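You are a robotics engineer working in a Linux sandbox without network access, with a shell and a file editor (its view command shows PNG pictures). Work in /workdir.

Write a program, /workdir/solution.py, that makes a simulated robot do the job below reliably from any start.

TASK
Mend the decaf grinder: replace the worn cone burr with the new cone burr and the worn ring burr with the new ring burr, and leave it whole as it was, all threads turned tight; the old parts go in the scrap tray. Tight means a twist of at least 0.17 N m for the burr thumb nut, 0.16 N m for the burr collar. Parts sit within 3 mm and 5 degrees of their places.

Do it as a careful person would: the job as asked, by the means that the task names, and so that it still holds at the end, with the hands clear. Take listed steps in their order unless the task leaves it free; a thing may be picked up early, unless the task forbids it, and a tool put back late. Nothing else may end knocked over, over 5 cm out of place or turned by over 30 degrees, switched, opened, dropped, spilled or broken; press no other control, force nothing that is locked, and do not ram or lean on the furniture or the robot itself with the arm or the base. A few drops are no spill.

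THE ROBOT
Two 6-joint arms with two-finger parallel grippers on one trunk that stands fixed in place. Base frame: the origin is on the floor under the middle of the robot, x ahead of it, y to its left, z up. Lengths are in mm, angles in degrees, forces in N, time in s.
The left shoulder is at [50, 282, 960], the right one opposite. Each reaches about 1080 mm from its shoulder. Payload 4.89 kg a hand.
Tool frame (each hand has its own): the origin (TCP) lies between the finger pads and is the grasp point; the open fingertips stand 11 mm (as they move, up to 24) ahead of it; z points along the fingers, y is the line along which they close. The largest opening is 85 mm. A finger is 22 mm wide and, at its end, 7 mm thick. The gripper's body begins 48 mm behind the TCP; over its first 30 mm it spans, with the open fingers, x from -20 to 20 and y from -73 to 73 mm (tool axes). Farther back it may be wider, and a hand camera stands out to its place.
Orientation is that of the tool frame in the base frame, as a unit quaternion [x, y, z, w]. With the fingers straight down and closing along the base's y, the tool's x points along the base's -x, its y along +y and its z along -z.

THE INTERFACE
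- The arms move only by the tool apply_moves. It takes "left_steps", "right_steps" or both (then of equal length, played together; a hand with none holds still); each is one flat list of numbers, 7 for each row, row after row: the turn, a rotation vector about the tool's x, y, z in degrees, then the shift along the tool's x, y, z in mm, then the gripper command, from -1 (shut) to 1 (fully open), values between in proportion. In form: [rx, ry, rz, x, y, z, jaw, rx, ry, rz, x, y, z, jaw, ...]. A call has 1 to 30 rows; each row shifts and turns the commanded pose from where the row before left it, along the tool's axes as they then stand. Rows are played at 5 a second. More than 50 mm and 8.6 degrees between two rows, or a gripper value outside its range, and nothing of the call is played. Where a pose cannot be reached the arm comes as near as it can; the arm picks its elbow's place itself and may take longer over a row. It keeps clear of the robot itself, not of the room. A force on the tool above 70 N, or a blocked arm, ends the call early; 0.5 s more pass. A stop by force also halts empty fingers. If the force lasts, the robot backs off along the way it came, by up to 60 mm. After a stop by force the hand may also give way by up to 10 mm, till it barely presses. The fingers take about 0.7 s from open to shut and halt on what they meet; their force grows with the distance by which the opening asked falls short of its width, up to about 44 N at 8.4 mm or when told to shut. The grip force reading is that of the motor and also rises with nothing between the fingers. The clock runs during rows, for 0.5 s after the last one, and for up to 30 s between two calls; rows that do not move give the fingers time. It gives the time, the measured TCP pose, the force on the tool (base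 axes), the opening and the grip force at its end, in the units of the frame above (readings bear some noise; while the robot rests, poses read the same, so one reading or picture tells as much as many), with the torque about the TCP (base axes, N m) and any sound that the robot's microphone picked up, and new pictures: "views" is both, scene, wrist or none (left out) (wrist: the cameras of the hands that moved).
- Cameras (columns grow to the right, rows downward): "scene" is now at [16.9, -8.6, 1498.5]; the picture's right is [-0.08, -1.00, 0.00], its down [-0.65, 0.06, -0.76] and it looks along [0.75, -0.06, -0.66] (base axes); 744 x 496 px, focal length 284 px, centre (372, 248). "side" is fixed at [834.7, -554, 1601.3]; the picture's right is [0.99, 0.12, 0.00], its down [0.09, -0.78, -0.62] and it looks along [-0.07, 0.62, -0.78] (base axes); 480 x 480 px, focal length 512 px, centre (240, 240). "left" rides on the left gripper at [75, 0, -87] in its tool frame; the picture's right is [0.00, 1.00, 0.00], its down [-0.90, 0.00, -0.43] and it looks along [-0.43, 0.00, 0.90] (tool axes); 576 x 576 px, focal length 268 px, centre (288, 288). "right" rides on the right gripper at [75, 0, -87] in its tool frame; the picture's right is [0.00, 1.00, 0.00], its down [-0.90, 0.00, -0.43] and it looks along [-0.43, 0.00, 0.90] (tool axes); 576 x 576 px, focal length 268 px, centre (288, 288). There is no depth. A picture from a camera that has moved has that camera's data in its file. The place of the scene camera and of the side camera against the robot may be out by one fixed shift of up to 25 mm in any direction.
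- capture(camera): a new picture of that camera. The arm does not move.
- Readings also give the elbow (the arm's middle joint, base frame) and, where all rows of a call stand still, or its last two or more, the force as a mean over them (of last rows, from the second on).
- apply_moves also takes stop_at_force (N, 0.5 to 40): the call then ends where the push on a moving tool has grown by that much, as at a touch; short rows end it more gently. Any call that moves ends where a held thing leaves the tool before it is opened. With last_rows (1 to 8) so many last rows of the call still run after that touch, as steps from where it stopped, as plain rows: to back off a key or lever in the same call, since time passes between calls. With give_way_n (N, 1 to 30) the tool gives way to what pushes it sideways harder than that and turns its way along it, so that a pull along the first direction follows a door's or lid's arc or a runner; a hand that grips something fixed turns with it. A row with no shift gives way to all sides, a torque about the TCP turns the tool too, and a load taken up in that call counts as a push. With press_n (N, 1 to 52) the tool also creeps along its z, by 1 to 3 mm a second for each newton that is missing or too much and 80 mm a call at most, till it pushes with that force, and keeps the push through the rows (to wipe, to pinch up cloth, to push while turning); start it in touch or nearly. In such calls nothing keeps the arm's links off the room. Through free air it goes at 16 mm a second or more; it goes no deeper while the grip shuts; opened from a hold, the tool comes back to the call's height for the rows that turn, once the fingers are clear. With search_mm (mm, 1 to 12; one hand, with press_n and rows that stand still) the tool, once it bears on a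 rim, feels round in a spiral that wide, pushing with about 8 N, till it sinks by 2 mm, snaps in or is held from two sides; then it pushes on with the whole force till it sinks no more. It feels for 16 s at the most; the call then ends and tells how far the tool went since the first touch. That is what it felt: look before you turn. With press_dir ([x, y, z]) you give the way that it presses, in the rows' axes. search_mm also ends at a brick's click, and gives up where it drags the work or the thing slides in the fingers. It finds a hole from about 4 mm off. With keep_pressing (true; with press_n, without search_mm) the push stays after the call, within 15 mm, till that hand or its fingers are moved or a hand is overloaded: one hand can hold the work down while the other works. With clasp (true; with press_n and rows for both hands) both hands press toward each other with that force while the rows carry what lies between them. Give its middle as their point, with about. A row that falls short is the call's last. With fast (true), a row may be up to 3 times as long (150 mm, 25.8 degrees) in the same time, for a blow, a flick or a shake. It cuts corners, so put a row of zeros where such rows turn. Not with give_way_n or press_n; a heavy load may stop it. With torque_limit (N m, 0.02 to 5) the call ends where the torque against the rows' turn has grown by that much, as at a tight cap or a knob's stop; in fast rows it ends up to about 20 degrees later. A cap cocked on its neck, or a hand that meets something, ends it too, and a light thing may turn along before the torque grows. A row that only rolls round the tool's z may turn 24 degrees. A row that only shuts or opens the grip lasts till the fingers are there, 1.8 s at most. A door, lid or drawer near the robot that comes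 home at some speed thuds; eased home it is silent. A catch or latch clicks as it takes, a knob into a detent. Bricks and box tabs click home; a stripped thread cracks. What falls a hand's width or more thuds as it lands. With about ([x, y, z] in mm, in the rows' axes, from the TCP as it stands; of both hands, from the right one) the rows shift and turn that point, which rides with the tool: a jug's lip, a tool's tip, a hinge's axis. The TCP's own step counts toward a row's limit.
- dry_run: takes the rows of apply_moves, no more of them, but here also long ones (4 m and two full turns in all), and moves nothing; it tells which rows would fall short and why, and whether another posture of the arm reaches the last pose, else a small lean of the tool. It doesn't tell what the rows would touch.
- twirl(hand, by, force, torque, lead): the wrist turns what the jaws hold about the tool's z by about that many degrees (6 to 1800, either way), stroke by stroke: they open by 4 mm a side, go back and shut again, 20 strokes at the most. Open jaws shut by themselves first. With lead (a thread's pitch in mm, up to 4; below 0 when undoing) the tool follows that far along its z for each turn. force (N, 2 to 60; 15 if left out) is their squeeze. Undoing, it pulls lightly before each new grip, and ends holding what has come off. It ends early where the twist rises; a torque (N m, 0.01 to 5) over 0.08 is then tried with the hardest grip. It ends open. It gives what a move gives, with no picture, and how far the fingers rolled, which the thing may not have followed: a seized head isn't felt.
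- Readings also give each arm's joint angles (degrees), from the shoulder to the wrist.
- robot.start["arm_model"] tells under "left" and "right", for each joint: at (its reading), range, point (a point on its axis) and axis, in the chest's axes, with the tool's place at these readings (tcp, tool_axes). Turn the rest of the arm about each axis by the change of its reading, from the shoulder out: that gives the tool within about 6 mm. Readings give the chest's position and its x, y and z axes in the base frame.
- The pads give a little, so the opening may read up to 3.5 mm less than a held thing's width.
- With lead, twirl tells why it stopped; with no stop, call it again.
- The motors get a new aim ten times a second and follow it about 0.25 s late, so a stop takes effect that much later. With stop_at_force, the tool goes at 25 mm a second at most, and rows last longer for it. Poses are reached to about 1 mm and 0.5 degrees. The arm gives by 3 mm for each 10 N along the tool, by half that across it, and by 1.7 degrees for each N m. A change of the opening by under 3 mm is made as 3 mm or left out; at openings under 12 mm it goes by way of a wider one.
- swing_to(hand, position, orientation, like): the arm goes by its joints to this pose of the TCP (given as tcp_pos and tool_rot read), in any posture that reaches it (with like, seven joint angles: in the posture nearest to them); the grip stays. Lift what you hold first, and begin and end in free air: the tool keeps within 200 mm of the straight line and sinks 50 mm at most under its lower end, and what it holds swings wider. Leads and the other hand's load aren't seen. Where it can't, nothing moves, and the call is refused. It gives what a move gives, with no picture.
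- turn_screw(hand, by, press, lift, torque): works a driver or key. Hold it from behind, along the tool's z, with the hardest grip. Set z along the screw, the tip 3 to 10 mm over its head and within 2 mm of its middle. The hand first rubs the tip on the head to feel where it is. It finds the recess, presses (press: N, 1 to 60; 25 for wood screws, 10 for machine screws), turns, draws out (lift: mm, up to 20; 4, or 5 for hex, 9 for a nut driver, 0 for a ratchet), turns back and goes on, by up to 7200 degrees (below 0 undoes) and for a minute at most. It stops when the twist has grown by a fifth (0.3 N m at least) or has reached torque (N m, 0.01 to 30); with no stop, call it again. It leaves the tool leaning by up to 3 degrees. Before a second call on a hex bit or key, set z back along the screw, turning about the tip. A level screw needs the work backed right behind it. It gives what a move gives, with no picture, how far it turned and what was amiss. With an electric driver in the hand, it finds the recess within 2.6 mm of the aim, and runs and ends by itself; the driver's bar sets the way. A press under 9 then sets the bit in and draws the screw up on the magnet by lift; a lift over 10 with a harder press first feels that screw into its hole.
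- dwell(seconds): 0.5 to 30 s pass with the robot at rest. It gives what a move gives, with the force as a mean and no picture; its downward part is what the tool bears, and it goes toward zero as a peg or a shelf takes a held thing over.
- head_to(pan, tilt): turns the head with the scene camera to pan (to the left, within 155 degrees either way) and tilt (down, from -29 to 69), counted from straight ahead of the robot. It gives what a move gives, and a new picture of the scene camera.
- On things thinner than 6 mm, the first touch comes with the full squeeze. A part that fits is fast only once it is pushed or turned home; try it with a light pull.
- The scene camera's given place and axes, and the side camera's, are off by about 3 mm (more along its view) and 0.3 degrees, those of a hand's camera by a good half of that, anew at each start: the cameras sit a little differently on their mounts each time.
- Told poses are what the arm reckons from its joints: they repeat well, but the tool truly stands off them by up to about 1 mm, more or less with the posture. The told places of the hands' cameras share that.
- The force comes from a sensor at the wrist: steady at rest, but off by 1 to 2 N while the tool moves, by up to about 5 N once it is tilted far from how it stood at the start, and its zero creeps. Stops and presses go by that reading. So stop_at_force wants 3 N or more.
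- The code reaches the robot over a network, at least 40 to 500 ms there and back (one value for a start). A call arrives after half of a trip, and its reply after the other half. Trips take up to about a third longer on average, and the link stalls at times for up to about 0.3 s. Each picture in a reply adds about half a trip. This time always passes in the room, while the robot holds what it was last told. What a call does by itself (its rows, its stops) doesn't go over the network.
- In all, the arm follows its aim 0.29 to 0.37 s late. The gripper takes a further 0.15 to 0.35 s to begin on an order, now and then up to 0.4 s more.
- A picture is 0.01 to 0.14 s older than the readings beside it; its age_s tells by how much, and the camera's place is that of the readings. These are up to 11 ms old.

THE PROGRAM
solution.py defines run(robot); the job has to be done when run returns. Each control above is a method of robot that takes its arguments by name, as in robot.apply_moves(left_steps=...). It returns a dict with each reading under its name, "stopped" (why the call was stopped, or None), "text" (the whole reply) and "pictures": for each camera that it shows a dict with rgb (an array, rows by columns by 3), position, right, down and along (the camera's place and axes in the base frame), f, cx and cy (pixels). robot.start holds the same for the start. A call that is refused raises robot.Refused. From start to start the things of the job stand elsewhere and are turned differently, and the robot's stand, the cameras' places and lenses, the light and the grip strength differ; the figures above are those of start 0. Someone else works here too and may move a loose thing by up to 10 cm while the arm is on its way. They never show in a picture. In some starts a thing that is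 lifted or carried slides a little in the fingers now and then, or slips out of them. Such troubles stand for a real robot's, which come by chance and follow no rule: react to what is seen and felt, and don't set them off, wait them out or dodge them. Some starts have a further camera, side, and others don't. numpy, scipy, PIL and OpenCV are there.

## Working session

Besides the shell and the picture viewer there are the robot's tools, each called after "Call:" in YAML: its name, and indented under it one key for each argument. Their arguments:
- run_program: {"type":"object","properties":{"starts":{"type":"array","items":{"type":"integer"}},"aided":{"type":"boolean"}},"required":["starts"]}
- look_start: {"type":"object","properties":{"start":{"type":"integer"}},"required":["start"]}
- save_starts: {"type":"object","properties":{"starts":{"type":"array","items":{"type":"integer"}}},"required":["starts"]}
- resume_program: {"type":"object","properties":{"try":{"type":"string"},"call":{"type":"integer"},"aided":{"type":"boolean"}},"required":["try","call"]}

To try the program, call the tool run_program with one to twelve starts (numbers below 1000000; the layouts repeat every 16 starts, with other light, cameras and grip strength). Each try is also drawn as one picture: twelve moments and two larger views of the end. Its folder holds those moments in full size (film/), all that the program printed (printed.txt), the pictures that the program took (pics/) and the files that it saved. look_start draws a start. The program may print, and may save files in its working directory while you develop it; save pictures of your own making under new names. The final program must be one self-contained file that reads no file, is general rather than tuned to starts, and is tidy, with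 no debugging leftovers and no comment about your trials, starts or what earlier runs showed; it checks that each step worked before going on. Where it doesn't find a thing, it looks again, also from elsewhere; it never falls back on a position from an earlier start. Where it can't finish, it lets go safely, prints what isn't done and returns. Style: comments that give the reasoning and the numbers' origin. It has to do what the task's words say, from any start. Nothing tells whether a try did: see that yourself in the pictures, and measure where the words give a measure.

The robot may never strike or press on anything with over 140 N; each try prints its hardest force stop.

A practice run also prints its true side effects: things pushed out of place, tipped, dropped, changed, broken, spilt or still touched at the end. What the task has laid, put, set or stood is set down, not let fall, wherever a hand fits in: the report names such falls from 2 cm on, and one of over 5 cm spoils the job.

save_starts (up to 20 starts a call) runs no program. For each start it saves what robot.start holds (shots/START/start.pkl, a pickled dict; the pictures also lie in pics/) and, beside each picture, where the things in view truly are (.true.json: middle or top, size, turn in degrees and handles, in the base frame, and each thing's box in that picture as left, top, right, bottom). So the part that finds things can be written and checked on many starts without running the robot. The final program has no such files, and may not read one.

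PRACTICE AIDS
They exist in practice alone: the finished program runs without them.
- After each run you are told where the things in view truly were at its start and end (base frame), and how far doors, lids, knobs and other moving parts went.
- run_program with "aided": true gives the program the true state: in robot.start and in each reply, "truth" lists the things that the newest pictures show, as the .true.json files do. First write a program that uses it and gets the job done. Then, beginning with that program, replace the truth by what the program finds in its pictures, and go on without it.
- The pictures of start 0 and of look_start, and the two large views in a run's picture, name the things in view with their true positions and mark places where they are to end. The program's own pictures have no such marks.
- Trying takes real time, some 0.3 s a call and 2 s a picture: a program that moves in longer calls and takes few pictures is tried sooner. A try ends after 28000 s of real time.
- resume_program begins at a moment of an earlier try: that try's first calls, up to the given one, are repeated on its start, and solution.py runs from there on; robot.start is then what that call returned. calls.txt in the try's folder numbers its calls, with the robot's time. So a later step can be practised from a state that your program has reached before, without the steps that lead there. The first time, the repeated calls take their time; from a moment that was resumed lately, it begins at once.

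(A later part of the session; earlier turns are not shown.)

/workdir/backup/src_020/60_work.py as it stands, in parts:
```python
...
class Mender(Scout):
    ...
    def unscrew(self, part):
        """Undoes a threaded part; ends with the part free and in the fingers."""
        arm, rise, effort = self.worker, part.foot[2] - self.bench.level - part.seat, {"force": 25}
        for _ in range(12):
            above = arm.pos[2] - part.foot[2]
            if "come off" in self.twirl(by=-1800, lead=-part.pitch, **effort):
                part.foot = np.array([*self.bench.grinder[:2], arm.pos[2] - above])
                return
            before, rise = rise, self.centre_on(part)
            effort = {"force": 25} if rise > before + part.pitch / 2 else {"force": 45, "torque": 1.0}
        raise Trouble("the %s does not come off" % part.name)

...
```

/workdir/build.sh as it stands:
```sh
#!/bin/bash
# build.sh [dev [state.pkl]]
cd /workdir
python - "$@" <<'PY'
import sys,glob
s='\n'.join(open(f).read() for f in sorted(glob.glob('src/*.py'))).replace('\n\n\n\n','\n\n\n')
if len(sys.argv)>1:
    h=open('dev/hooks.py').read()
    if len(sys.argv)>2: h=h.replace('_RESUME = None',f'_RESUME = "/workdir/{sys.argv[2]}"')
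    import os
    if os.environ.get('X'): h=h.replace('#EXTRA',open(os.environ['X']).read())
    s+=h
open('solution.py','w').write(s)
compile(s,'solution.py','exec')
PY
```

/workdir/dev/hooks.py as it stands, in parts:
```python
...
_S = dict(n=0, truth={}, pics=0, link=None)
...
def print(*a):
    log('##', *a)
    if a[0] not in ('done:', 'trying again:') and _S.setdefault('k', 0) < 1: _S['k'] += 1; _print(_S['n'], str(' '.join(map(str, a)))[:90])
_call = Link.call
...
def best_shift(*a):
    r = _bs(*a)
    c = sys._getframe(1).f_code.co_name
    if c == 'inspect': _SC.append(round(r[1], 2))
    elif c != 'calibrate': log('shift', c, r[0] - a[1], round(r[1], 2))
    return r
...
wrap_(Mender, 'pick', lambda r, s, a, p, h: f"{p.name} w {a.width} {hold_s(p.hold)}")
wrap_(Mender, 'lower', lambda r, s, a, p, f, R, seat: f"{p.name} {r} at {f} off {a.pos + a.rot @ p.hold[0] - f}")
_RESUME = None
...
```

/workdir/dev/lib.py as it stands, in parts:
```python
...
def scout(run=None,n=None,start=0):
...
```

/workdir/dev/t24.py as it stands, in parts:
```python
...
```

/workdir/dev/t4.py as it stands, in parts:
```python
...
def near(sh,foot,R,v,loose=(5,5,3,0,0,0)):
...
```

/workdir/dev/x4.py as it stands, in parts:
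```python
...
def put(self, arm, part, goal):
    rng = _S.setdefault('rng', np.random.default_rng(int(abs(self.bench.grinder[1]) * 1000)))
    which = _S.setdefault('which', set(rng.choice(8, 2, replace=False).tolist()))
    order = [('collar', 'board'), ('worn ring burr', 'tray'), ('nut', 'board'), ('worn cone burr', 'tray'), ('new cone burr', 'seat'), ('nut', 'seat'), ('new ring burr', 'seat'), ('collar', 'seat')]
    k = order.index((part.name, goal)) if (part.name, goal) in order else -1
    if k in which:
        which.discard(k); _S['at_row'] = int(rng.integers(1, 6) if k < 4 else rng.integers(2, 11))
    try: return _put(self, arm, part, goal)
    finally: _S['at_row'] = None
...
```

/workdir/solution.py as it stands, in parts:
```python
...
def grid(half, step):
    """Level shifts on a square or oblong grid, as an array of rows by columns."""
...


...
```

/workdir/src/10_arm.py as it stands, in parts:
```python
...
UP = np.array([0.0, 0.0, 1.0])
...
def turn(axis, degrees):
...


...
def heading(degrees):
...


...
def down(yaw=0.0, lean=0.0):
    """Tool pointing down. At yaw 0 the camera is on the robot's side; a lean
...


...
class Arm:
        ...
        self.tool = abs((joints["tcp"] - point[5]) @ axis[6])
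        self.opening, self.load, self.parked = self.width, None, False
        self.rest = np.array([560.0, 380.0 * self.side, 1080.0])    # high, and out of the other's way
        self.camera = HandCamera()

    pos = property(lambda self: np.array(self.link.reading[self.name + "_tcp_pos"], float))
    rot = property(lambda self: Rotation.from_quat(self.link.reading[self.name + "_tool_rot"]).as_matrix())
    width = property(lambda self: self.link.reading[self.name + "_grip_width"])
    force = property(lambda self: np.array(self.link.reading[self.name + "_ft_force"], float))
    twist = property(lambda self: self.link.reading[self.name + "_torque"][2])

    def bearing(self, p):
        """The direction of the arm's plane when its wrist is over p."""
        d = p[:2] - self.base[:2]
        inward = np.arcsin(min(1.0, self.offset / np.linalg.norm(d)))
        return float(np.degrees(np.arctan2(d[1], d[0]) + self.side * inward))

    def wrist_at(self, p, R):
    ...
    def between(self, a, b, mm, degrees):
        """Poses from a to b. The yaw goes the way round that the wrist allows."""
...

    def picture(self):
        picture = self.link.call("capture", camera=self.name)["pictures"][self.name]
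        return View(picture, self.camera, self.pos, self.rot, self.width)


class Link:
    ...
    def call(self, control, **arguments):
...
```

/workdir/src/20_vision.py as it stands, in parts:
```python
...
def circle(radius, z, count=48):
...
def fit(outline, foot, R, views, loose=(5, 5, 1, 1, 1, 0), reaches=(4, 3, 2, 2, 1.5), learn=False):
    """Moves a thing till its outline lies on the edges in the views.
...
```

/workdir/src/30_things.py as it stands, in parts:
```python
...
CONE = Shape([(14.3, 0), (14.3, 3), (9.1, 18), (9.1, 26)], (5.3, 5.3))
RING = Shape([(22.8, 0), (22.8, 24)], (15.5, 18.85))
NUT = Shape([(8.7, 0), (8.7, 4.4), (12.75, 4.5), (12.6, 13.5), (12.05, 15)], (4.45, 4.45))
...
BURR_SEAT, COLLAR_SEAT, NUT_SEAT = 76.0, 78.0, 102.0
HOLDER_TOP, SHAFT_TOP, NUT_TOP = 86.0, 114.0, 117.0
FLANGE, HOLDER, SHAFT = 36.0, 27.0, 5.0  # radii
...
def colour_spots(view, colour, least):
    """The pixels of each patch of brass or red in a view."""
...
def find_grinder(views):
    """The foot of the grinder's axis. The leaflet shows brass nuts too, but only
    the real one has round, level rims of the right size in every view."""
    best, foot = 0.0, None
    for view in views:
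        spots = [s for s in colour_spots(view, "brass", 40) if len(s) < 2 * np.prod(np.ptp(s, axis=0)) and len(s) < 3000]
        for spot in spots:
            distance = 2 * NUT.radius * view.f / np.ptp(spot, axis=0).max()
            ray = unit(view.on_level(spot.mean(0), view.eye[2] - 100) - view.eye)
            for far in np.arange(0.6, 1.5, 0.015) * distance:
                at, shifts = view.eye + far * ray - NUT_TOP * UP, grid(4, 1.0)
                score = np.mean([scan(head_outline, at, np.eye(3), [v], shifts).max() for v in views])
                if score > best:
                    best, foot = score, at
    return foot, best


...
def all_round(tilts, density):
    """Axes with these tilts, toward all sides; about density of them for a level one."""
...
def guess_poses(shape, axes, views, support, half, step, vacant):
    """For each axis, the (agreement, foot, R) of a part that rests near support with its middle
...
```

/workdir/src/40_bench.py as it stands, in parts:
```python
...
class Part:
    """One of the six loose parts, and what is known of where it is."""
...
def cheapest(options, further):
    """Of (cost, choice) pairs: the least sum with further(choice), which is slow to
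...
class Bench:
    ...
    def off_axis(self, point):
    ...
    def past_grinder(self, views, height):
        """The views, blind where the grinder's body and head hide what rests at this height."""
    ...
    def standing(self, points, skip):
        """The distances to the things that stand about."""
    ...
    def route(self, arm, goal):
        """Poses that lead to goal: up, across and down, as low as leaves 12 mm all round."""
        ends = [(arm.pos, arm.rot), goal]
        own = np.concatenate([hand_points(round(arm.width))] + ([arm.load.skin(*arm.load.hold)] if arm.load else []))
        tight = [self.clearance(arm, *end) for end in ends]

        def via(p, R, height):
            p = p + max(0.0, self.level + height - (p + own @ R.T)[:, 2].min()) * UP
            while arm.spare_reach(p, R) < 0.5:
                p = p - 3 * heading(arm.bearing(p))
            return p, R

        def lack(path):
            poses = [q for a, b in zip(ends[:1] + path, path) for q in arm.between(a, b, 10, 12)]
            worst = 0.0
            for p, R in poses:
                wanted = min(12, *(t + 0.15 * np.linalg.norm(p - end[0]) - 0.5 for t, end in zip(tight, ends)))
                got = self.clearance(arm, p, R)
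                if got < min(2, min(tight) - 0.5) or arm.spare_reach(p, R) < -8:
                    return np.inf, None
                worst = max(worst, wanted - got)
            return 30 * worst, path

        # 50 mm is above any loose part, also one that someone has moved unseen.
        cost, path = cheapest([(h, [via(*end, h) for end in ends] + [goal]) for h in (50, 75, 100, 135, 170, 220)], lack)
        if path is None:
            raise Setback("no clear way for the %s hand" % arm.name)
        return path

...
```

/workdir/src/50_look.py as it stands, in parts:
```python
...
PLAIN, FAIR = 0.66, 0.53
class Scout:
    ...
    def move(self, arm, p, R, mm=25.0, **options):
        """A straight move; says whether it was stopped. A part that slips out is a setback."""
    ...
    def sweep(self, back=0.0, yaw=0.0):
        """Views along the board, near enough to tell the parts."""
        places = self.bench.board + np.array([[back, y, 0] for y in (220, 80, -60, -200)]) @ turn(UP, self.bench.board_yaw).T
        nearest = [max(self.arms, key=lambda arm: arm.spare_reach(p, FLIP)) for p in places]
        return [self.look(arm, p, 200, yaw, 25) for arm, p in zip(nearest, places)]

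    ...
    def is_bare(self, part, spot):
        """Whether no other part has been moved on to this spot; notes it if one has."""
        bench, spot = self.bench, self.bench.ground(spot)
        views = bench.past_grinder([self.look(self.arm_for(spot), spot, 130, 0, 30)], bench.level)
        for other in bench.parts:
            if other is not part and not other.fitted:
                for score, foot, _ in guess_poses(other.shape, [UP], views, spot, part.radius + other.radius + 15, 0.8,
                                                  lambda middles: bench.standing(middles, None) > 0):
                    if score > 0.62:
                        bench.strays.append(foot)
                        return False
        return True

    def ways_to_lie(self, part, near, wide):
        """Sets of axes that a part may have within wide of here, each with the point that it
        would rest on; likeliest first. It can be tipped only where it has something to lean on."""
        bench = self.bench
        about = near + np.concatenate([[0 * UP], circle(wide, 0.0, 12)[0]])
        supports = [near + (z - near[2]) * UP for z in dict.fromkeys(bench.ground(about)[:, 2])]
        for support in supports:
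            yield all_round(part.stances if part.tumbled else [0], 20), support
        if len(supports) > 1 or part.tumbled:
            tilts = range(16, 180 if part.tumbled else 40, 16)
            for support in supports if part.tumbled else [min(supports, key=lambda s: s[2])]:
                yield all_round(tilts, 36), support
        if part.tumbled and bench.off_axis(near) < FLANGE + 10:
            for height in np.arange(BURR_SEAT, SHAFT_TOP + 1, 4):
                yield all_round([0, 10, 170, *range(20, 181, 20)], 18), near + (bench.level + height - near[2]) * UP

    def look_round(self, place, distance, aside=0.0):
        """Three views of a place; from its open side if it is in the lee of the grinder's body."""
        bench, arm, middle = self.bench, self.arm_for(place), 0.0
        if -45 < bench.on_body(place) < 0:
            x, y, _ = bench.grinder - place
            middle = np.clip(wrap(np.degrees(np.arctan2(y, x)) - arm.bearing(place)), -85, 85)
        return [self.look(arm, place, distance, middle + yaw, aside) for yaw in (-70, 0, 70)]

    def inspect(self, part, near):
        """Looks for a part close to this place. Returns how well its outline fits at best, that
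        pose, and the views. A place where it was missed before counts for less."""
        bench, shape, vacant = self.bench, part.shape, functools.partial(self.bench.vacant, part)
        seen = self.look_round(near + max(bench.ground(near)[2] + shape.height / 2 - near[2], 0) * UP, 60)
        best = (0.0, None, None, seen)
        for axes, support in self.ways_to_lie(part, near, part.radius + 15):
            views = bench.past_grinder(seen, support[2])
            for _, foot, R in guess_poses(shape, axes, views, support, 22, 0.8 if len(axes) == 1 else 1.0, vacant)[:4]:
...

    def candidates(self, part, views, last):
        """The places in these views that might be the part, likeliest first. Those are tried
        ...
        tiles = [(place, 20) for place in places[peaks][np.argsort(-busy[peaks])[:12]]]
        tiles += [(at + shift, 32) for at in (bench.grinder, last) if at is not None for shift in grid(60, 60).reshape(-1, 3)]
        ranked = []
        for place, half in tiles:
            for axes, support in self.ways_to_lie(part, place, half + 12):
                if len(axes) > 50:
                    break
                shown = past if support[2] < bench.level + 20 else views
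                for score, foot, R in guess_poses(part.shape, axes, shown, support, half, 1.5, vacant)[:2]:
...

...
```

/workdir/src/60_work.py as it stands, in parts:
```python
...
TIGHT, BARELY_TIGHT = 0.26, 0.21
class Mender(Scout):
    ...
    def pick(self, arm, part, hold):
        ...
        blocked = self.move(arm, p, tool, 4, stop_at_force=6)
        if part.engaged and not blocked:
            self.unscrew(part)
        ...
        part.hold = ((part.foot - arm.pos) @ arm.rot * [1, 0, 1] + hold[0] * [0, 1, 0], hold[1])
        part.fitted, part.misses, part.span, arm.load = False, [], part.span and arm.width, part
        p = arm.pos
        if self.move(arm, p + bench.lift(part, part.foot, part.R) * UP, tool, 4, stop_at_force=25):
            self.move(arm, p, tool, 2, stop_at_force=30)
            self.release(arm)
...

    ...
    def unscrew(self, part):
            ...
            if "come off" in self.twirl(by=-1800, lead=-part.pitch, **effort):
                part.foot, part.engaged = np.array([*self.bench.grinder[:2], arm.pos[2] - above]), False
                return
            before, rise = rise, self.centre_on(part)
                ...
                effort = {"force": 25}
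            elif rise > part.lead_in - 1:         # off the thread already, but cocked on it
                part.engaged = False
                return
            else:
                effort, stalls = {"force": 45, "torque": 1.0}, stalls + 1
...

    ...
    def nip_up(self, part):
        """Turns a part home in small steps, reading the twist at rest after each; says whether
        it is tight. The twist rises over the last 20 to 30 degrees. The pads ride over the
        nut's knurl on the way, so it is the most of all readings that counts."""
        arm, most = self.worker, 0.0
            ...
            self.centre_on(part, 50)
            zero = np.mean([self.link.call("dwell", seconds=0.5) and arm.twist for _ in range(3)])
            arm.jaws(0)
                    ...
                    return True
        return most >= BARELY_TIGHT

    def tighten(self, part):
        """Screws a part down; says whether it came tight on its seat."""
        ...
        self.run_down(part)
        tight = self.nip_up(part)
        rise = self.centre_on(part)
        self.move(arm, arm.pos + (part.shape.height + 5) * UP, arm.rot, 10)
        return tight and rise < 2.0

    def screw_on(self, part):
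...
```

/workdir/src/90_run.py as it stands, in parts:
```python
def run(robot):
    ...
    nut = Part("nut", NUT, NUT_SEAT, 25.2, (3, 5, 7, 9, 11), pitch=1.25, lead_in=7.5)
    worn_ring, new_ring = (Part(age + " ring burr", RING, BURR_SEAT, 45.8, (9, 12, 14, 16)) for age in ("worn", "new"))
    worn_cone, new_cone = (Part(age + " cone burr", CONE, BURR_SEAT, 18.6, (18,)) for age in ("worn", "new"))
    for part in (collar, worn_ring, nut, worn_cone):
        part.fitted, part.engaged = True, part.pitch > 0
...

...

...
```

```bash
cd /workdir; python - <<'PY'
def sub(f, a, b):
    s=open(f).read(); assert s.count(a)==1,(f,a,s.count(a)); open(f,'w').write(s.replace(a,b))
sub('src/60_work.py','''        if part.engaged and not blocked:''','''        if part.fitted and part.engaged and not blocked:''')
sub('src/60_work.py','''                part.foot, part.engaged = np.array([*self.bench.grinder[:2], arm.pos[2] - above]), False
''','''                part.foot = np.array([*self.bench.grinder[:2], arm.pos[2] - above])
''')
sub('src/60_work.py','''            elif rise > part.lead_in - 1:         # off the thread already, but cocked on it
                part.engaged = False
                return
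''','''            elif rise > part.lead_in - 1:         # it is off the thread, and only cocked on it
                return
''')
sub('src/60_work.py','''        part.fitted, part.misses, part.span, arm.load = False, [], part.span and arm.width, part
        p = arm.pos
''','''        part.fitted = part.engaged = False
        part.misses, part.span, arm.load, p = [], part.span and arm.width, part, arm.pos
''')
sub('src/60_work.py','''self.move(arm, p, tool, 2, stop_at_force=30)''','''self.move(arm, p, tool, 2, stop_at_force=4)''')
s=open('src/50_look.py').read()
a=s.index('    def ways_to_lie'); b=s.index('    def look_round')
s=s[:a]+'''    def ways_to_lie(self, part, near, wide):
        """The ways that a part may lie within wide of here, in groups, the likeliest first. Each way
        is a set of axes and the point that it would rest on: the ground, or the grinder's head."""
        bench = self.bench
        about = near + np.concatenate([[0 * UP], circle(wide, 0.0, 12)[0]])
        ground = sorted(set(bench.ground(about)[:, 2]))
        if part.tumbled:
            head = bench.level + np.arange(BURR_SEAT, SHAFT_TOP + 1, 4) if bench.off_axis(near) < FLANGE + 10 else []
            groups = [[(part.stances, 20, ground), ((0, 180), 0, head)],
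                      [(range(16, 180, 16), 36, ground)],
                      [((10, 170, *range(20, 180, 20)), 18, head)]]
        else:       # it stands, or was left tipped over an edge
            groups = [[((0,), 0, ground)], [((16, 32), 36, ground[:-1][:1])]]
        return [[(all_round(tilts, density), near + (z - near[2]) * UP) for tilts, density, zs in group for z in zs]
                for group in groups]

'''+s[b:]
a=s.index('    def inspect'); b=s.index('    def candidates')
s=s[:a]+'''    def sightings(self, part, seen, axes, support):
        """The likeliest poses of a part that rests near support: each one's score, foot, axes and
        the views that count. A place where it was missed before scores less."""
        bench, shape, vacant = self.bench, part.shape, functools.partial(self.bench.vacant, part)
        views = bench.past_grinder(seen, support[2])
        for _, foot, R in guess_poses(shape, axes, views, support, 22, 0.8 if len(axes) == 1 else 1.0, vacant)[:4]:
            square = abs(R[2, 2]) > 0.999 and support[2] < bench.level + BURR_SEAT
            loose = (3, 3, 0.25, 0, 0, 0) if square else (3, 3, 3, 8, 8, 8)
            foot, R, met = fit(shape.outline, foot, R, views, loose, (5, 4, 3, 2, 1.5))
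            middle = foot + R[:, 2] * shape.height / 2
            score = (met + best_shift(shape.outline, foot, R, views, 0, 1)[1]) / 2 + 0.03 * square
            # Upside down, the nut shows all the edges that it does upright, and its neck too.
            score += 0.06 * (shape is NUT and R[2, 2] < -0.9)
            if vacant(middle):
                yield score - 0.1 * sum(np.linalg.norm(middle - miss) < 12 for miss in part.misses), foot, R, views

    def inspect(self, part, near):
        """Looks for a part close to this place, and returns the best sighting."""
        low = self.bench.ground(near)[2] + part.shape.height / 2
        seen = self.look_round(near + max(low - near[2], 0) * UP, 60)
        best = (0.0, None, None, seen)
        for group in self.ways_to_lie(part, near, part.radius + 15):
            best = max([best] + [s for way in group for s in self.sightings(part, seen, *way)], key=lambda s: s[0])
            if best[0] > PLAIN:
                break
        return best

'''+s[b:]
open('src/50_look.py','w').write(s)
sub('src/50_look.py','''            for axes, support in self.ways_to_lie(part, place, half + 12):
                if len(axes) > 50:
                    break
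''','''            for axes, support in itertools.chain(*self.ways_to_lie(part, place, half + 12)):
                if len(axes) > 50 or support[2] >= bench.level + BURR_SEAT:       # too many to try everywhere
                    continue
''')
sub('dev/hooks.py','''if c == 'inspect': _SC''','''if c == 'sightings': _SC''')
sub('dev/hooks.py','''lambda r, s, a, p, f, R, seat:''','''lambda r, s, a, p, f, R, lim, seat:''')
PY
./build.sh; cd dev; time python t24.py; cat > t25.py <<'E'
from lib import *
m=scout(); rng=np.random.default_rng(0); worst=0
for k in range(4000):
    arm=m.arms[k%2]
    def pose():
        p=np.array([rng.uniform(600,950),rng.uniform(-300,300),rng.uniform(780,1000)])
        return p, turn(heading(rng.uniform(0,360)),rng.uniform(0,66))@down(rng.uniform(-180,180))
    a,b=pose(),pose(); here=a
    for p,R in arm.between(a,b,1000,7.5):
        worst=max(worst,np.degrees(Rotation.from_matrix(here[1].T@R).magnitude())); here=(p,R)
print(worst)
E
python t25.py
```

```text
018_start17 collar 0.58 [ 800.19 -111.5   878.97] 22 board right None
018_start30 nut 0.56 [769.12 -93.19 855.05] 96 board left None
018_start22 collar 0.34 [776.09 -56.91 871.87] 91 
018_start24 worn cone burr 0.45 [ 802.48 -117.72  784.05] 106 
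018_start31 new cone burr 0.64 [762.39 110.65 784.75] 103 relay left 32.32864324853645
7.419822172790321
real	6m49.824s
user	5m39.070s
sys	0m42.066s
```

```bash
cd /workdir; uptime; ps aux --sort=-%cpu | head -5 | cut -c1-150; diff -rq src backup/src_020
```

```text
 14:51:13 up 21:03,  0 users,  load average: 0.04, 0.45, 0.36
USER       PID %CPU %MEM    VSZ   RSS TTY      STAT START   TIME COMMAND
root         1  0.3  0.3  65624 13800 ?        S<Ll Dec30   4:51 /process_api --firecracker-init --addr 0.0.0.0:2024 --max-ws-buffer-size 32768 --bloc
root      8683  0.1  0.0      0     0 ?        I    14:25   0:02 [kdamond.0]
root        15  0.0  0.0      0     0 ?        I    Dec30   0:24 [rcu_preempt]
Files src/10_arm.py and backup/src_020/10_arm.py differ
Files src/40_bench.py and backup/src_020/40_bench.py differ
Files src/50_look.py and backup/src_020/50_look.py differ
Files src/60_work.py and backup/src_020/60_work.py differ
Files src/90_run.py and backup/src_020/90_run.py differ
```

```bash
cd /workdir
awk 'length>118 {print FILENAME": "FNR": "length}' src/*.py; python -m pyflakes solution.py 2>&1 | head; python - <<'PY'
import ast,re,collections
src=open('/workdir/solution.py').read(); t=ast.parse(src)
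names=collections.Counter(re.findall(r'[A-Za-z_]\w*',src))
for n in ast.walk(t):
    if isinstance(n,(ast.FunctionDef,ast.ClassDef)) and names[n.name]<2: print('unused def',n.name)
    if isinstance(n,ast.Assign):
        for x in ast.walk(n.targets[0]):
            if isinstance(x,ast.Name) and isinstance(x.ctx,ast.Store) and names[x.id]<2: print('unused',x.id,n.lineno)
            if isinstance(x,ast.Attribute) and isinstance(x.ctx,ast.Store) and names[x.attr]<2: print('unused attr',x.attr,n.lineno)
    if isinstance(n,ast.FunctionDef):
        used={x.id for b in n.body for x in ast.walk(b) if isinstance(x,ast.Name) and isinstance(x.ctx,ast.Load)}
        for a in n.args.args:
            if a.arg not in used and a.arg!='self': print('unused arg',n.name,a.arg)
        for x in ast.walk(n):
            if isinstance(x,ast.Name) and isinstance(x.ctx,ast.Store) and x.id not in used and x.id!='_': print('unused local',n.name,x.id)
PY
grep -n "\.force\b\|rounding\|allowed\|\.rest\b" src/*.py | cut -c1-140
```

```text
src/30_things.py: 82: 121
src/40_bench.py: 211: 121
src/50_look.py: 136: 125
src/50_look.py: 201: 119
src/50_look.py: 269: 126
src/90_run.py: 7: 119
python3.13: No module named pyflakes
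unused arg tray_outline eye
unused arg nut_outline eye
unused arg head_outline eye
unused local route cost
src/10_arm.py:84:        self.rest = np.array([560.0, 380.0 * self.side, 1080.0])    # high, and out of the other's way
src/30_things.py:47:def body_outline(eye, rounding=14.0):
src/30_things.py:49:    half = np.array([*BODY / 2, BODY_TOP / 2 - 2]) - rounding
src/30_things.py:57:            for sign in (-1, 1) if np.linalg.norm(to_eye) > rounding else ():
src/30_things.py:58:                angle = np.arctan2(to_eye[1], to_eye[0]) + sign * np.arccos(rounding / np.linalg.norm(to_eye))
src/30_things.py:60:                    at = edge + rounding * (np.cos(angle) * a + np.sin(angle) * b)
src/30_things.py:64:    hidden = COLLAR.inside(rays - COLLAR_SEAT * UP, 3.0) | (np.abs(rays - middle) < half + rounding / 2).all(-1)
src/30_things.py:94:def best_turn(outline, foot, yaws, views, half, step, slack=0, allowed=None):
src/30_things.py:99:        if allowed:
src/30_things.py:100:            score = np.where(allowed(foot + shifts, yaw), score, -1.0)
src/50_look.py:47:            self.go(arm, arm.rest, FLIP)
src/50_look.py:77:            arm.follow([(arm.rest, FLIP)], 40)
src/50_look.py:83:                arm.follow([(arm.rest, FLIP)], 40)
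```

```bash
cd /workdir; grep -n "best_turn(" src/*.py | cut -c1-190; python - <<'PY'
def sub(f, a, b):
    s=open(f).read(); assert s.count(a)==1,(f,a,s.count(a)); open(f,'w').write(s.replace(a,b))
sub('src/10_arm.py','''    force = property(lambda self: np.array(self.link.reading[self.name + "_ft_force"], float))
''','')
sub('src/10_arm.py','''    def picture(self):''','''    def resting_twist(self):
        """The twist's reading with nothing turned, which is its zero; a mean against noise."""
        readings = []
        for _ in range(3):
            self.link.call("dwell", seconds=0.5)
            readings.append(self.twist)
        return np.mean(readings)

    def picture(self):''')
sub('src/60_work.py','''np.mean([self.link.call("dwell", seconds=0.5) and arm.twist for _ in range(3)])''','''arm.resting_twist()''')
sub('src/30_things.py','''half, step, slack=0, allowed=None):''','''half, step, slack=0):''')
sub('src/30_things.py','''        if allowed:
            score = np.where(allowed(foot + shifts, yaw), score, -1.0)
''','')
sub('src/30_things.py','''        spots = [s for s in colour_spots(view, "brass", 40) if len(s) < 2 * np.prod(np.ptp(s, axis=0)) and len(s) < 3000]
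        for spot in spots:
''','''        for spot in colour_spots(view, "brass", 40):
            if len(spot) >= min(3000, 2 * np.prod(np.ptp(spot, axis=0))):       # too big, or a mere streak
                continue
''')
sub('src/40_bench.py','''        cost, path = cheapest([(h, [via(*end, h) for end in ends] + [goal]) for h in (50, 75, 100, 135, 170, 220)], lack)
''','''        paths = [(height, [via(*end, height) for end in ends] + [goal]) for height in (50, 75, 100, 135, 170, 220)]
        path = cheapest(paths, lack)[1]
''')
sub('src/50_look.py','''        places = self.bench.board + np.array([[back, y, 0] for y in (220, 80, -60, -200)]) @ turn(UP, self.bench.board_yaw).T
''','''        places = [self.bench.board + turn(UP, self.bench.board_yaw) @ [back, y, 0] for y in (220, 80, -60, -200)]
''')
sub('src/50_look.py','''                for score, foot, _ in guess_poses(other.shape, [UP], views, spot, part.radius + other.radius + 15, 0.8,
                                                  lambda middles: bench.standing(middles, None) > 0):
''','''                for score, foot, _ in guess_poses(other.shape, [UP], views, spot, part.radius + other.radius + 15,
                                                  0.8, lambda middles: bench.standing(middles, None) > 0):
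''')
sub('src/50_look.py','''        tiles += [(at + shift, 32) for at in (bench.grinder, last) if at is not None for shift in grid(60, 60).reshape(-1, 3)]
''','''        tiles += [(at + shift, 32) for at in (bench.grinder, last) if at is not None
                  for shift in grid(60, 60).reshape(-1, 3)]
''')
sub('src/90_run.py','''    worn_ring, new_ring = (Part(age + " ring burr", RING, BURR_SEAT, 45.8, (9, 12, 14, 16)) for age in ("worn", "new"))
    worn_cone, new_cone = (Part(age + " cone burr", CONE, BURR_SEAT, 18.6, (18,)) for age in ("worn", "new"))
''','''    ages = ("worn", "new")
    worn_ring, new_ring = (Part(age + " ring burr", RING, BURR_SEAT, 45.8, (9, 12, 14, 16)) for age in ages)
    worn_cone, new_cone = (Part(age + " cone burr", CONE, BURR_SEAT, 18.6, (18,)) for age in ages)
''')
PY
./build.sh; awk 'length>118 {print FILENAME": "FNR": "length}' src/*.py; grep -n "\.force" dev/hooks.py dev/x4.py; sed -n '/^class Mender/,/def twirl/p' solution.py
```

```text
src/30_things.py:94:def best_turn(outline, foot, yaws, views, half, step, slack=0, allowed=None):
src/30_things.py:115:                found = best_turn(tray_outline, np.array([*middle, level]), yaws, views, 30, 1.5, 1)
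src/30_things.py:142:    middle, yaw, _ = best_turn(lambda eye: joined(rectangle(BOARD, 0.0, 15, 8)), best[0],
src/50_look.py:121:        _, yaw, _ = best_turn(body_outline, bench.grinder, np.arange(0, 360, 2), [*near, *others], 0, 1.5)
src/50_look.py:185:        tray, yaw, score = best_turn(tray_outline, bench.tray, bench.tray_yaw + np.arange(-3, 4), views, 6, 0.75)
class Mender(Scout):
    """Takes parts off, sets them down and fits them."""

    def locate(self, part):
        """Brings a part's place up to date, and notes when it sits on its seat."""
        bench = self.bench
        if part.fitted:
            return
        if part.tumbled or not bench.on_axis(part):
            self.search(part)
            if not bench.on_axis(part):
                return
        for yaw in (0, 70, -70):
            rise, score = self.gauge(part, self.look(self.worker, part.middle, 45, yaw))
            if score > 0.4 and rise < part.lead_in + 2.5:
                part.foot, part.R = bench.grinder + (part.seat + rise) * UP, turn(UP, bench.grinder_yaw)
                part.fitted, part.tumbled = True, False
                return
        part.tumbled = True
        self.search(part)

    def has_arrived(self, part, goal):
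        """A burr that has fallen into its place is still set down properly, if it can be taken."""
        bench = self.bench
        if part.fallen and not part.pitch and not part.misses:
            return False
        low = part.middle[2] < bench.level + part.radius + 10
        return {"seat": part.fitted, "tray": low and bench.in_tray(part.middle) > part.radius / 2,
                "board": low and part.tilt < 5 and bench.in_tray(part.middle) < 0}[goal]

    def spots(self, part, goal):
        return self.bench.spots(part, goal, self.arms if goal == "relay" else [self.worker])

    def plan(self, part, goal, relays):
        """The next stop, and the arm, hold and last pose that get the part there. Where no hand
        can both take it and bring it to its goal without much leaning, it goes by way of the
        board; each such trip can also turn a part that has fallen over by a quarter turn."""
        bench, part.span = self.bench, None
        takers = [self.worker] if part.fitted else self.arms
        bringers = [self.worker] if goal == "seat" else takers
        direct, way = np.inf, None
        for stance in part.stances if goal == "tray" and part.tilt > 50 else (0,):
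            direct, way = min((direct, way), bench.taking(bringers, part, self.spots(part, goal), stance,
                                                          25 if goal == "seat" else 40), key=lambda w: w[0])
        if direct < 30 + 30 * relays or goal == "board" and way:
            return (goal, *way)
        for stance in (0,) if way else part.stances:
            cost, other_way = bench.taking(takers, part, self.spots(part, "relay"), stance, STEEPEST)
            if other_way and cost + 15 <= direct:
                return ("relay", *other_way)
        if way:
            return (goal, *way)
        nip = None if part.fitted else bench.nipping(takers, part)
        if nip is None:
            part.misses.append(part.middle)
            raise Setback("there is no way to take the %s" % part.name)
        arm, hold, part.span = nip
        return "relay", arm, hold, self.setting_down(arm, part, hold, "relay")

    def setting_down(self, arm, part, hold, goal):
        """The pose in which to leave a part: upright if that can be; from a rough grip, as it lay."""
        stances = part.stances[:1] if goal == "seat" else part.stances
        for stance in sorted(stances, key=lambda s: abs(s - part.tilt) if part.span else s):
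            pose = self.bench.placing(arm, part, hold, self.spots(part, goal), stance)[1]
            if pose:
                return pose
        raise Setback("the %s can't be set down as it is held" % part.name)

    def pick(self, arm, part, hold):
        bench = self.bench
        p, tool = tool_pose(hold, part.foot, part.R)
        back = part.backing(hold) * tool[:, 2]
        self.travel(arm, p - back, tool)
        arm.jaws(part.opening)
        view = bench.past_grinder([arm.picture()], part.foot[2])[0]
        if not part.fitted and np.mean([view.shows(q) for q in part.skin(part.foot, part.R)]) > 0.7:
            foot, score = best_shift(part.shape.outline, part.foot, part.R, [view], 3, 0.3)
            if score < 0.4:
                part.misses.append(part.middle)
                raise Setback("the %s is no longer where it was" % part.name)
            p, part.foot = p + foot - part.foot, foot
        arm.settle(p - back, tool, 0.6)
        blocked = self.move(arm, p, tool, 4, stop_at_force=6)
        if part.fitted and part.engaged and not blocked:
            self.unscrew(part)
        if blocked or not (10 if part.span else part.waist - 3) < arm.jaws(0) < part.widest + 3:
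            arm.jaws(part.opening)
            self.move(arm, arm.pos - back, arm.rot)
            part.fitted = False
            part.misses.append(part.middle)
            raise Setback("the fingers did not close on the %s" % part.name)
        # The pads square it up midway between them; along them it stays where it was.
        part.hold = ((part.foot - arm.pos) @ arm.rot * [1, 0, 1] + hold[0] * [0, 1, 0], hold[1])
        part.fitted = part.engaged = False
        part.misses, part.span, arm.load, p = [], part.span and arm.width, part, arm.pos
        if self.move(arm, p + bench.lift(part, part.foot, part.R) * UP, tool, 4, stop_at_force=25):
            self.move(arm, p, tool, 2, stop_at_force=4)
            self.release(arm)
            part.engaged = part.pitch > 0 and bench.on_axis(part)
            raise Setback("the %s does not come free" % part.name)

    def put(self, arm, part, goal):
        bench = self.bench
        for attempt in range(5):
            pose = self.setting_down(arm, part, part.hold, goal)
            p, tool = tool_pose(part.hold, *pose)
            self.travel(arm, p + bench.lift(part, *pose) * UP, tool)
            if self.has_crept(arm, part):
                continue
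            # An unseen sag makes a part rest up to 4 mm early. At a seat, more means that it has
            # missed or jams, and a nut that is the wrong way up slides down the shaft. Elsewhere
            # something may lie under it, but hardly at one spot after another.
            limits = (-5, 4.5) if goal == "seat" else (-20, 6 + 4 * attempt)
            if self.lower(arm, part, *pose, limits, seat=goal == "seat"):
                self.release(arm)
                part.fallen = False
                if goal == "seat":
                    part.foot, part.R = pose
                return
            if goal == "seat":
                part.tumbled = True
                break
            bench.strays.append(pose[0])
        raise Setback("the %s would not go down on to its place" % part.name)

    def lower(self, arm, part, foot, R, limits, seat):
        """Lowers a part till it rests; lifts it again unless that is within limits of the right height."""
        p, tool = tool_pose(part.hold, foot, R)
        above = p + self.bench.lift(part, foot, R) * UP
        arm.settle(above, tool, 0.4 if seat else 1.0)
        touched = self.move(arm, p + (limits[0] - 5) * UP, tool, 2, stop_at_force=4)
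        if seat and touched and arm.pos[2] > p[2] + 2.5:
            self.feel_in(arm, part, p)
        if touched and limits[0] < arm.pos[2] - p[2] < limits[1]:
            return True
        self.move(arm, np.array([*arm.pos[:2], above[2] + 5]), tool, 5)
        return False

    def feel_in(self, arm, part, home):
        """Feels for the way on to the seat. What bears on a rim is moved round in a spiral;
        a ring whose tabs then still ride on the holder's wall is turned to and fro."""
        axis = -UP @ arm.rot
        for degrees in (0, 4, -8, 12, -16, 8, 0) if part.shape is RING else (0,):
            if arm.pos[2] < home[2] + 2.5:
                break
            if degrees:
                arm.play([[*(axis * np.sign(degrees)), 0, 0, 0]] * abs(degrees), about=part.hold[0].tolist(),
                         press_n=5, press_dir=axis.tolist(), torque_limit=0.15)
            else:
                arm.play([[0] * 6] * 3, press_n=8, press_dir=axis.tolist(), search_mm=4)
            self.check_grip(arm)

    def release(self, arm):
        part, hold = arm.load, arm.load.hold
        part.foot, part.R = arm.pos + arm.rot @ hold[0], arm.rot @ hold[1]
        part.hold, arm.load = None, None
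        part.tumbled = part.tumbled or part.tilt > 20 or part.span is not None
        arm.jaws(part.opening)
        self.move(arm, arm.pos - part.backing(hold) * arm.rot[:, 2], arm.rot, 10)
        part.span = None

    def empty_hands(self):
        """Sets down whatever is held, on free board if it can."""
        for arm in self.arms:
            for _ in range(2):
                try:
                    if arm.load:
                        self.put(arm, arm.load, "board")
                except Setback as why:
                    print("while setting down:", why)
            if arm.load:
                arm.load.tumbled = True
                arm.follow([(arm.pos - (arm.pos[2] - self.bench.level) * UP, arm.rot)], 3, stop_at_force=4)
                self.release(arm)

    def deliver(self, part, goal):
        """Brings a part to its "seat", into the "tray" or on to the "board", and sees it there."""
        relays = 0
        for _ in range(20):
            try:
                if goal == "tray":
                    self.check_tray()
                if self.bench.on_axis(part):
                    self.check_grinder()
                elif goal == "seat":
                    self.check_grinder(closely=part.shape is RING)
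                self.locate(part)
                if self.has_arrived(part, goal):
                    return
                for _ in range(3):
                    stop, arm, hold, pose = self.plan(part, goal, relays)
                    if stop in ("seat", "tray") or self.is_bare(part, pose[0]):
                        break
                self.pick(arm, part, hold)
                self.put(arm, part, stop)
                relays += stop == "relay"
            except Setback as why:
                print("trying again:", why)
                self.empty_hands()
        raise Trouble("the %s could not be brought to the %s" % (part.name, goal))

    def scrap(self, part):
        """Takes a worn burr to the tray. One that is off the grinder but lost need not hold up the rest."""
        try:
            self.deliver(part, "tray")
        except Trouble as why:
            if part.fitted or self.bench.on_axis(part):
                raise
            print("left till the end:", why)

    def twirl(self, **arguments):
```

Call:
run_program:
  starts: [100,101]

```text
start 100: the program ran to its end; ended at 1302 s after 507 calls; force stops 0; side effects: none; picture: runs/022_start100/film.png
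truly, at the start (base frame, mm): grinder motor unit middle [796.0, -40.0, 829.0], turned -72.0 degrees; new cone burr middle [738.0, 86.0, 785.0], turned -70.0 degrees; new ring burr middle [790.0, 207.0, 784.0], turned 50.0 degrees; burr thumb nut middle [804.0, -37.0, 881.0], turned -72.0 degrees; burr collar middle [804.0, -37.0, 869.0], turned -72.0 degrees; worn cone burr middle [804.0, -37.0, 861.0], turned -72.0 degrees; worn ring burr middle [804.0, -37.0, 860.0], turned -72.0 degrees; burr scrap top [798.0, -204.0, 776.0], turned -90.0 degrees; scrap tray middle [798.0, -204.0, 784.0], turned -90.0 degrees
truly, at the end (base frame, mm): grinder motor unit middle [796.0, -40.0, 829.0], turned -72.0 degrees; new cone burr middle [805.0, -37.0, 861.0], turned -83.0 degrees; new ring burr middle [805.0, -37.0, 860.0], turned 108.0 degrees; burr thumb nut middle [805.0, -37.0, 881.0], turned -125.0 degrees; burr collar middle [805.0, -37.0, 869.0], turned -80.0 degrees; worn cone burr middle [796.0, -170.0, 789.0], turned 4.0 degrees; worn ring burr middle [799.0, -213.0, 788.0], turned 3.0 degrees; burr scrap top [799.0, -204.0, 776.0], turned -90.0 degrees; scrap tray middle [799.0, -204.0, 784.0], turned -90.0 degrees
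done: find the grinder and the new burrs
done: take the collar off
done: take the worn ring burr out
done: take the nut off
done: take the worn cone burr out
done: fit the new cone burr
done: screw the nut tight
done: fit the new ring burr
done: screw the collar tight
done: have the worn ring burr in the tray
done: have the worn cone burr in the tray

start 101: the program ran to its end; ended at 1521 s after 514 calls; force stops 0; side effects: none; picture: runs/022_start101/film.png
truly, at the start (base frame, mm): grinder motor unit middle [765.0, 76.0, 829.0], turned -83.0 degrees; new cone burr middle [740.0, -28.0, 785.0], turned -114.0 degrees; new ring burr middle [881.0, 264.0, 784.0], turned 113.0 degrees; burr thumb nut middle [773.0, 78.0, 881.0], turned -83.0 degrees; burr collar middle [773.0, 78.0, 869.0], turned -83.0 degrees; worn cone burr middle [773.0, 78.0, 861.0], turned -83.0 degrees; worn ring burr middle [773.0, 78.0, 860.0], turned -83.0 degrees; burr scrap top [745.0, -159.0, 776.0], turned -90.0 degrees; scrap tray middle [745.0, -159.0, 784.0], turned -90.0 degrees
truly, at the end (base frame, mm): grinder motor unit middle [765.0, 77.0, 829.0], turned -84.0 degrees; new cone burr middle [774.0, 78.0, 861.0], turned -61.0 degrees; new ring burr middle [774.0, 77.0, 860.0], turned 97.0 degrees; burr thumb nut middle [774.0, 78.0, 881.0], turned -92.0 degrees; burr collar middle [774.0, 78.0, 869.0], turned -71.0 degrees; worn cone burr middle [746.0, -192.0, 789.0], turned -159.0 degrees; worn ring burr middle [745.0, -149.0, 788.0], turned -83.0 degrees; burr scrap top [746.0, -158.0, 776.0], turned -90.0 degrees; scrap tray middle [746.0, -158.0, 784.0], turned -90.0 degrees
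done: find the grinder and the new burrs
done: take the collar off
done: take the worn ring burr out
done: take the nut off
done: take the worn cone burr out
done: fit the new cone burr
done: screw the nut tight
done: fit the new ring burr
done: screw the collar tight
done: have the worn ring burr in the tray
done: have the worn cone burr in the tray
```

```bash
cd /workdir; cp -r src backup/src_022; cp solution.py backup/solution_022.py; ls runs/022_start100 runs/022_start100/film
```

```text
runs/022_start100:
calls.txt
film
film.png
pics
printed.txt
solution.py

runs/022_start100/film:
00_0s.png
01_27s.png
02_54s.png
03_80s.png
04_134s.png
05_195s.png
06_321s.png
07_465s.png
08_665s.png
09_860s.png
10_1084s.png
11_1302s.png
```

View /workdir/runs/022_start100/film.png

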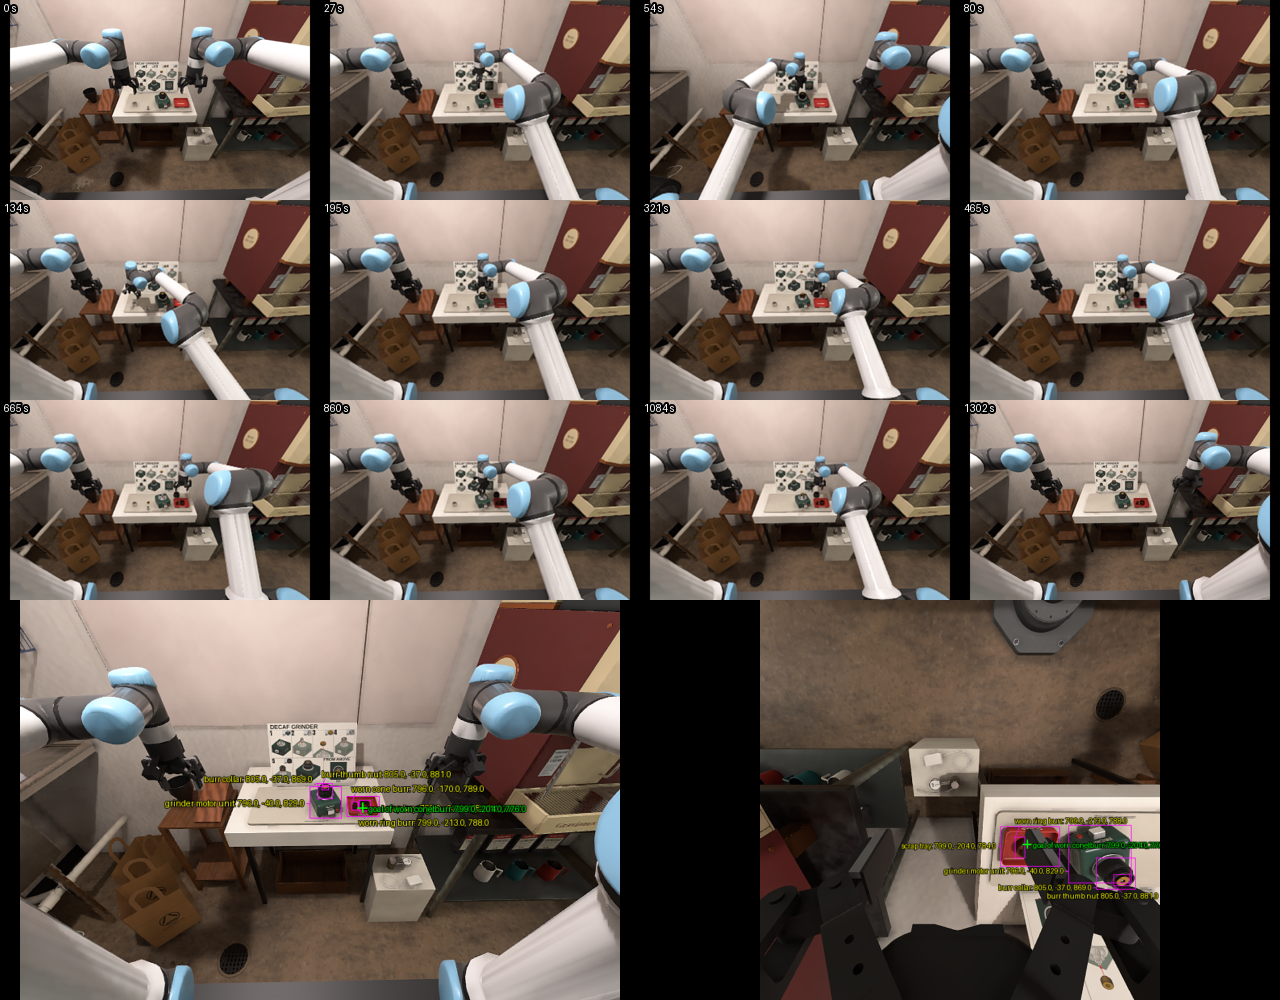

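```bash
cd /workdir; tail -45 runs/022_start101/calls.txt | cut -c1-200; du -sh runs; df -h /workdir | tail -1
```

```text
470 1443.6 s apply_moves
471 1444.0 s capture
472 1446.0 s apply_moves
473 1447.4 s apply_moves
474 1448.7 s apply_moves
475 1449.1 s capture
476 1453.4 s apply_moves
477 1454.8 s dwell
478 1456.2 s dwell
479 1457.6 s dwell
480 1460.0 s apply_moves
481 1461.3 s apply_moves
482 1462.6 s apply_moves
483 1463.8 s apply_moves
484 1465.1 s apply_moves
485 1466.3 s apply_moves
486 1467.6 s apply_moves
487 1468.8 s apply_moves
488 1470.7 s apply_moves
489 1471.1 s capture
490 1472.8 s apply_moves
491 1474.3 s apply_moves
492 1475.8 s apply_moves
493 1477.2 s apply_moves
494 1478.7 s apply_moves
495 1480.1 s apply_moves
496 1482.4 s apply_moves
497 1484.1 s apply_moves
498 1486.9 s apply_moves
499 1487.3 s capture
500 1491.0 s apply_moves
501 1491.4 s capture
502 1495.0 s apply_moves
503 1495.3 s capture
504 1498.9 s apply_moves
505 1499.3 s capture
506 1503.2 s apply_moves
507 1503.6 s capture
508 1507.4 s apply_moves
509 1507.8 s capture
510 1511.3 s apply_moves
511 1511.7 s capture
512 1515.2 s apply_moves
513 1515.6 s capture
514 1520.8 s apply_moves
6.3G	runs
/dev/vda        252G  8.5G   73G  11% /
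```

```bash
cd /workdir; python - <<'PY'
def sub(f, a, b):
    s=open(f).read(); assert s.count(a)==1,(f,a,s.count(a)); open(f,'w').write(s.replace(a,b))
sub('src/60_work.py','''        """Turns a part home in small steps, reading the twist at rest after each; says whether
        it is tight. The twist rises over the last 20 to 30 degrees. The pads ride over the
        nut's knurl on the way, so it is the most of all readings that counts."""''','''        """Turns a part home in small steps, reading the twist at rest after each, and returns the
        most that two readings in a row have shown. The twist rises over the last 20 to 30 degrees,
        but dips whenever the pads ride over the nut's knurl."""''')
sub('src/60_work.py','''                    return True
        return most >= BARELY_TIGHT
''','''                    return most
        return most
''')
sub('src/60_work.py','''        tight = self.nip_up(part)
''','''        twist = self.nip_up(part)
''')
sub('src/60_work.py','''        return tight and rise < 2.0
''','''        print("the %s took a twist of %.2f N m and is %.1f mm from its seat" % (part.name, twist, abs(rise)))
        return twist >= BARELY_TIGHT and rise < 2.0
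''')
sub('dev/hooks.py','''    if a[0] not in ('done:', 'trying again:') and''','''    if a[0] not in ('done:', 'trying again:') and 'took a twist' not in a[0] and''')
sub('dev/x4.py','''    if k in which:''','''    if k in which and _S['truth']:''')
PY
X=dev/x4.py ./build.sh dev
```

```text
(no output)
```

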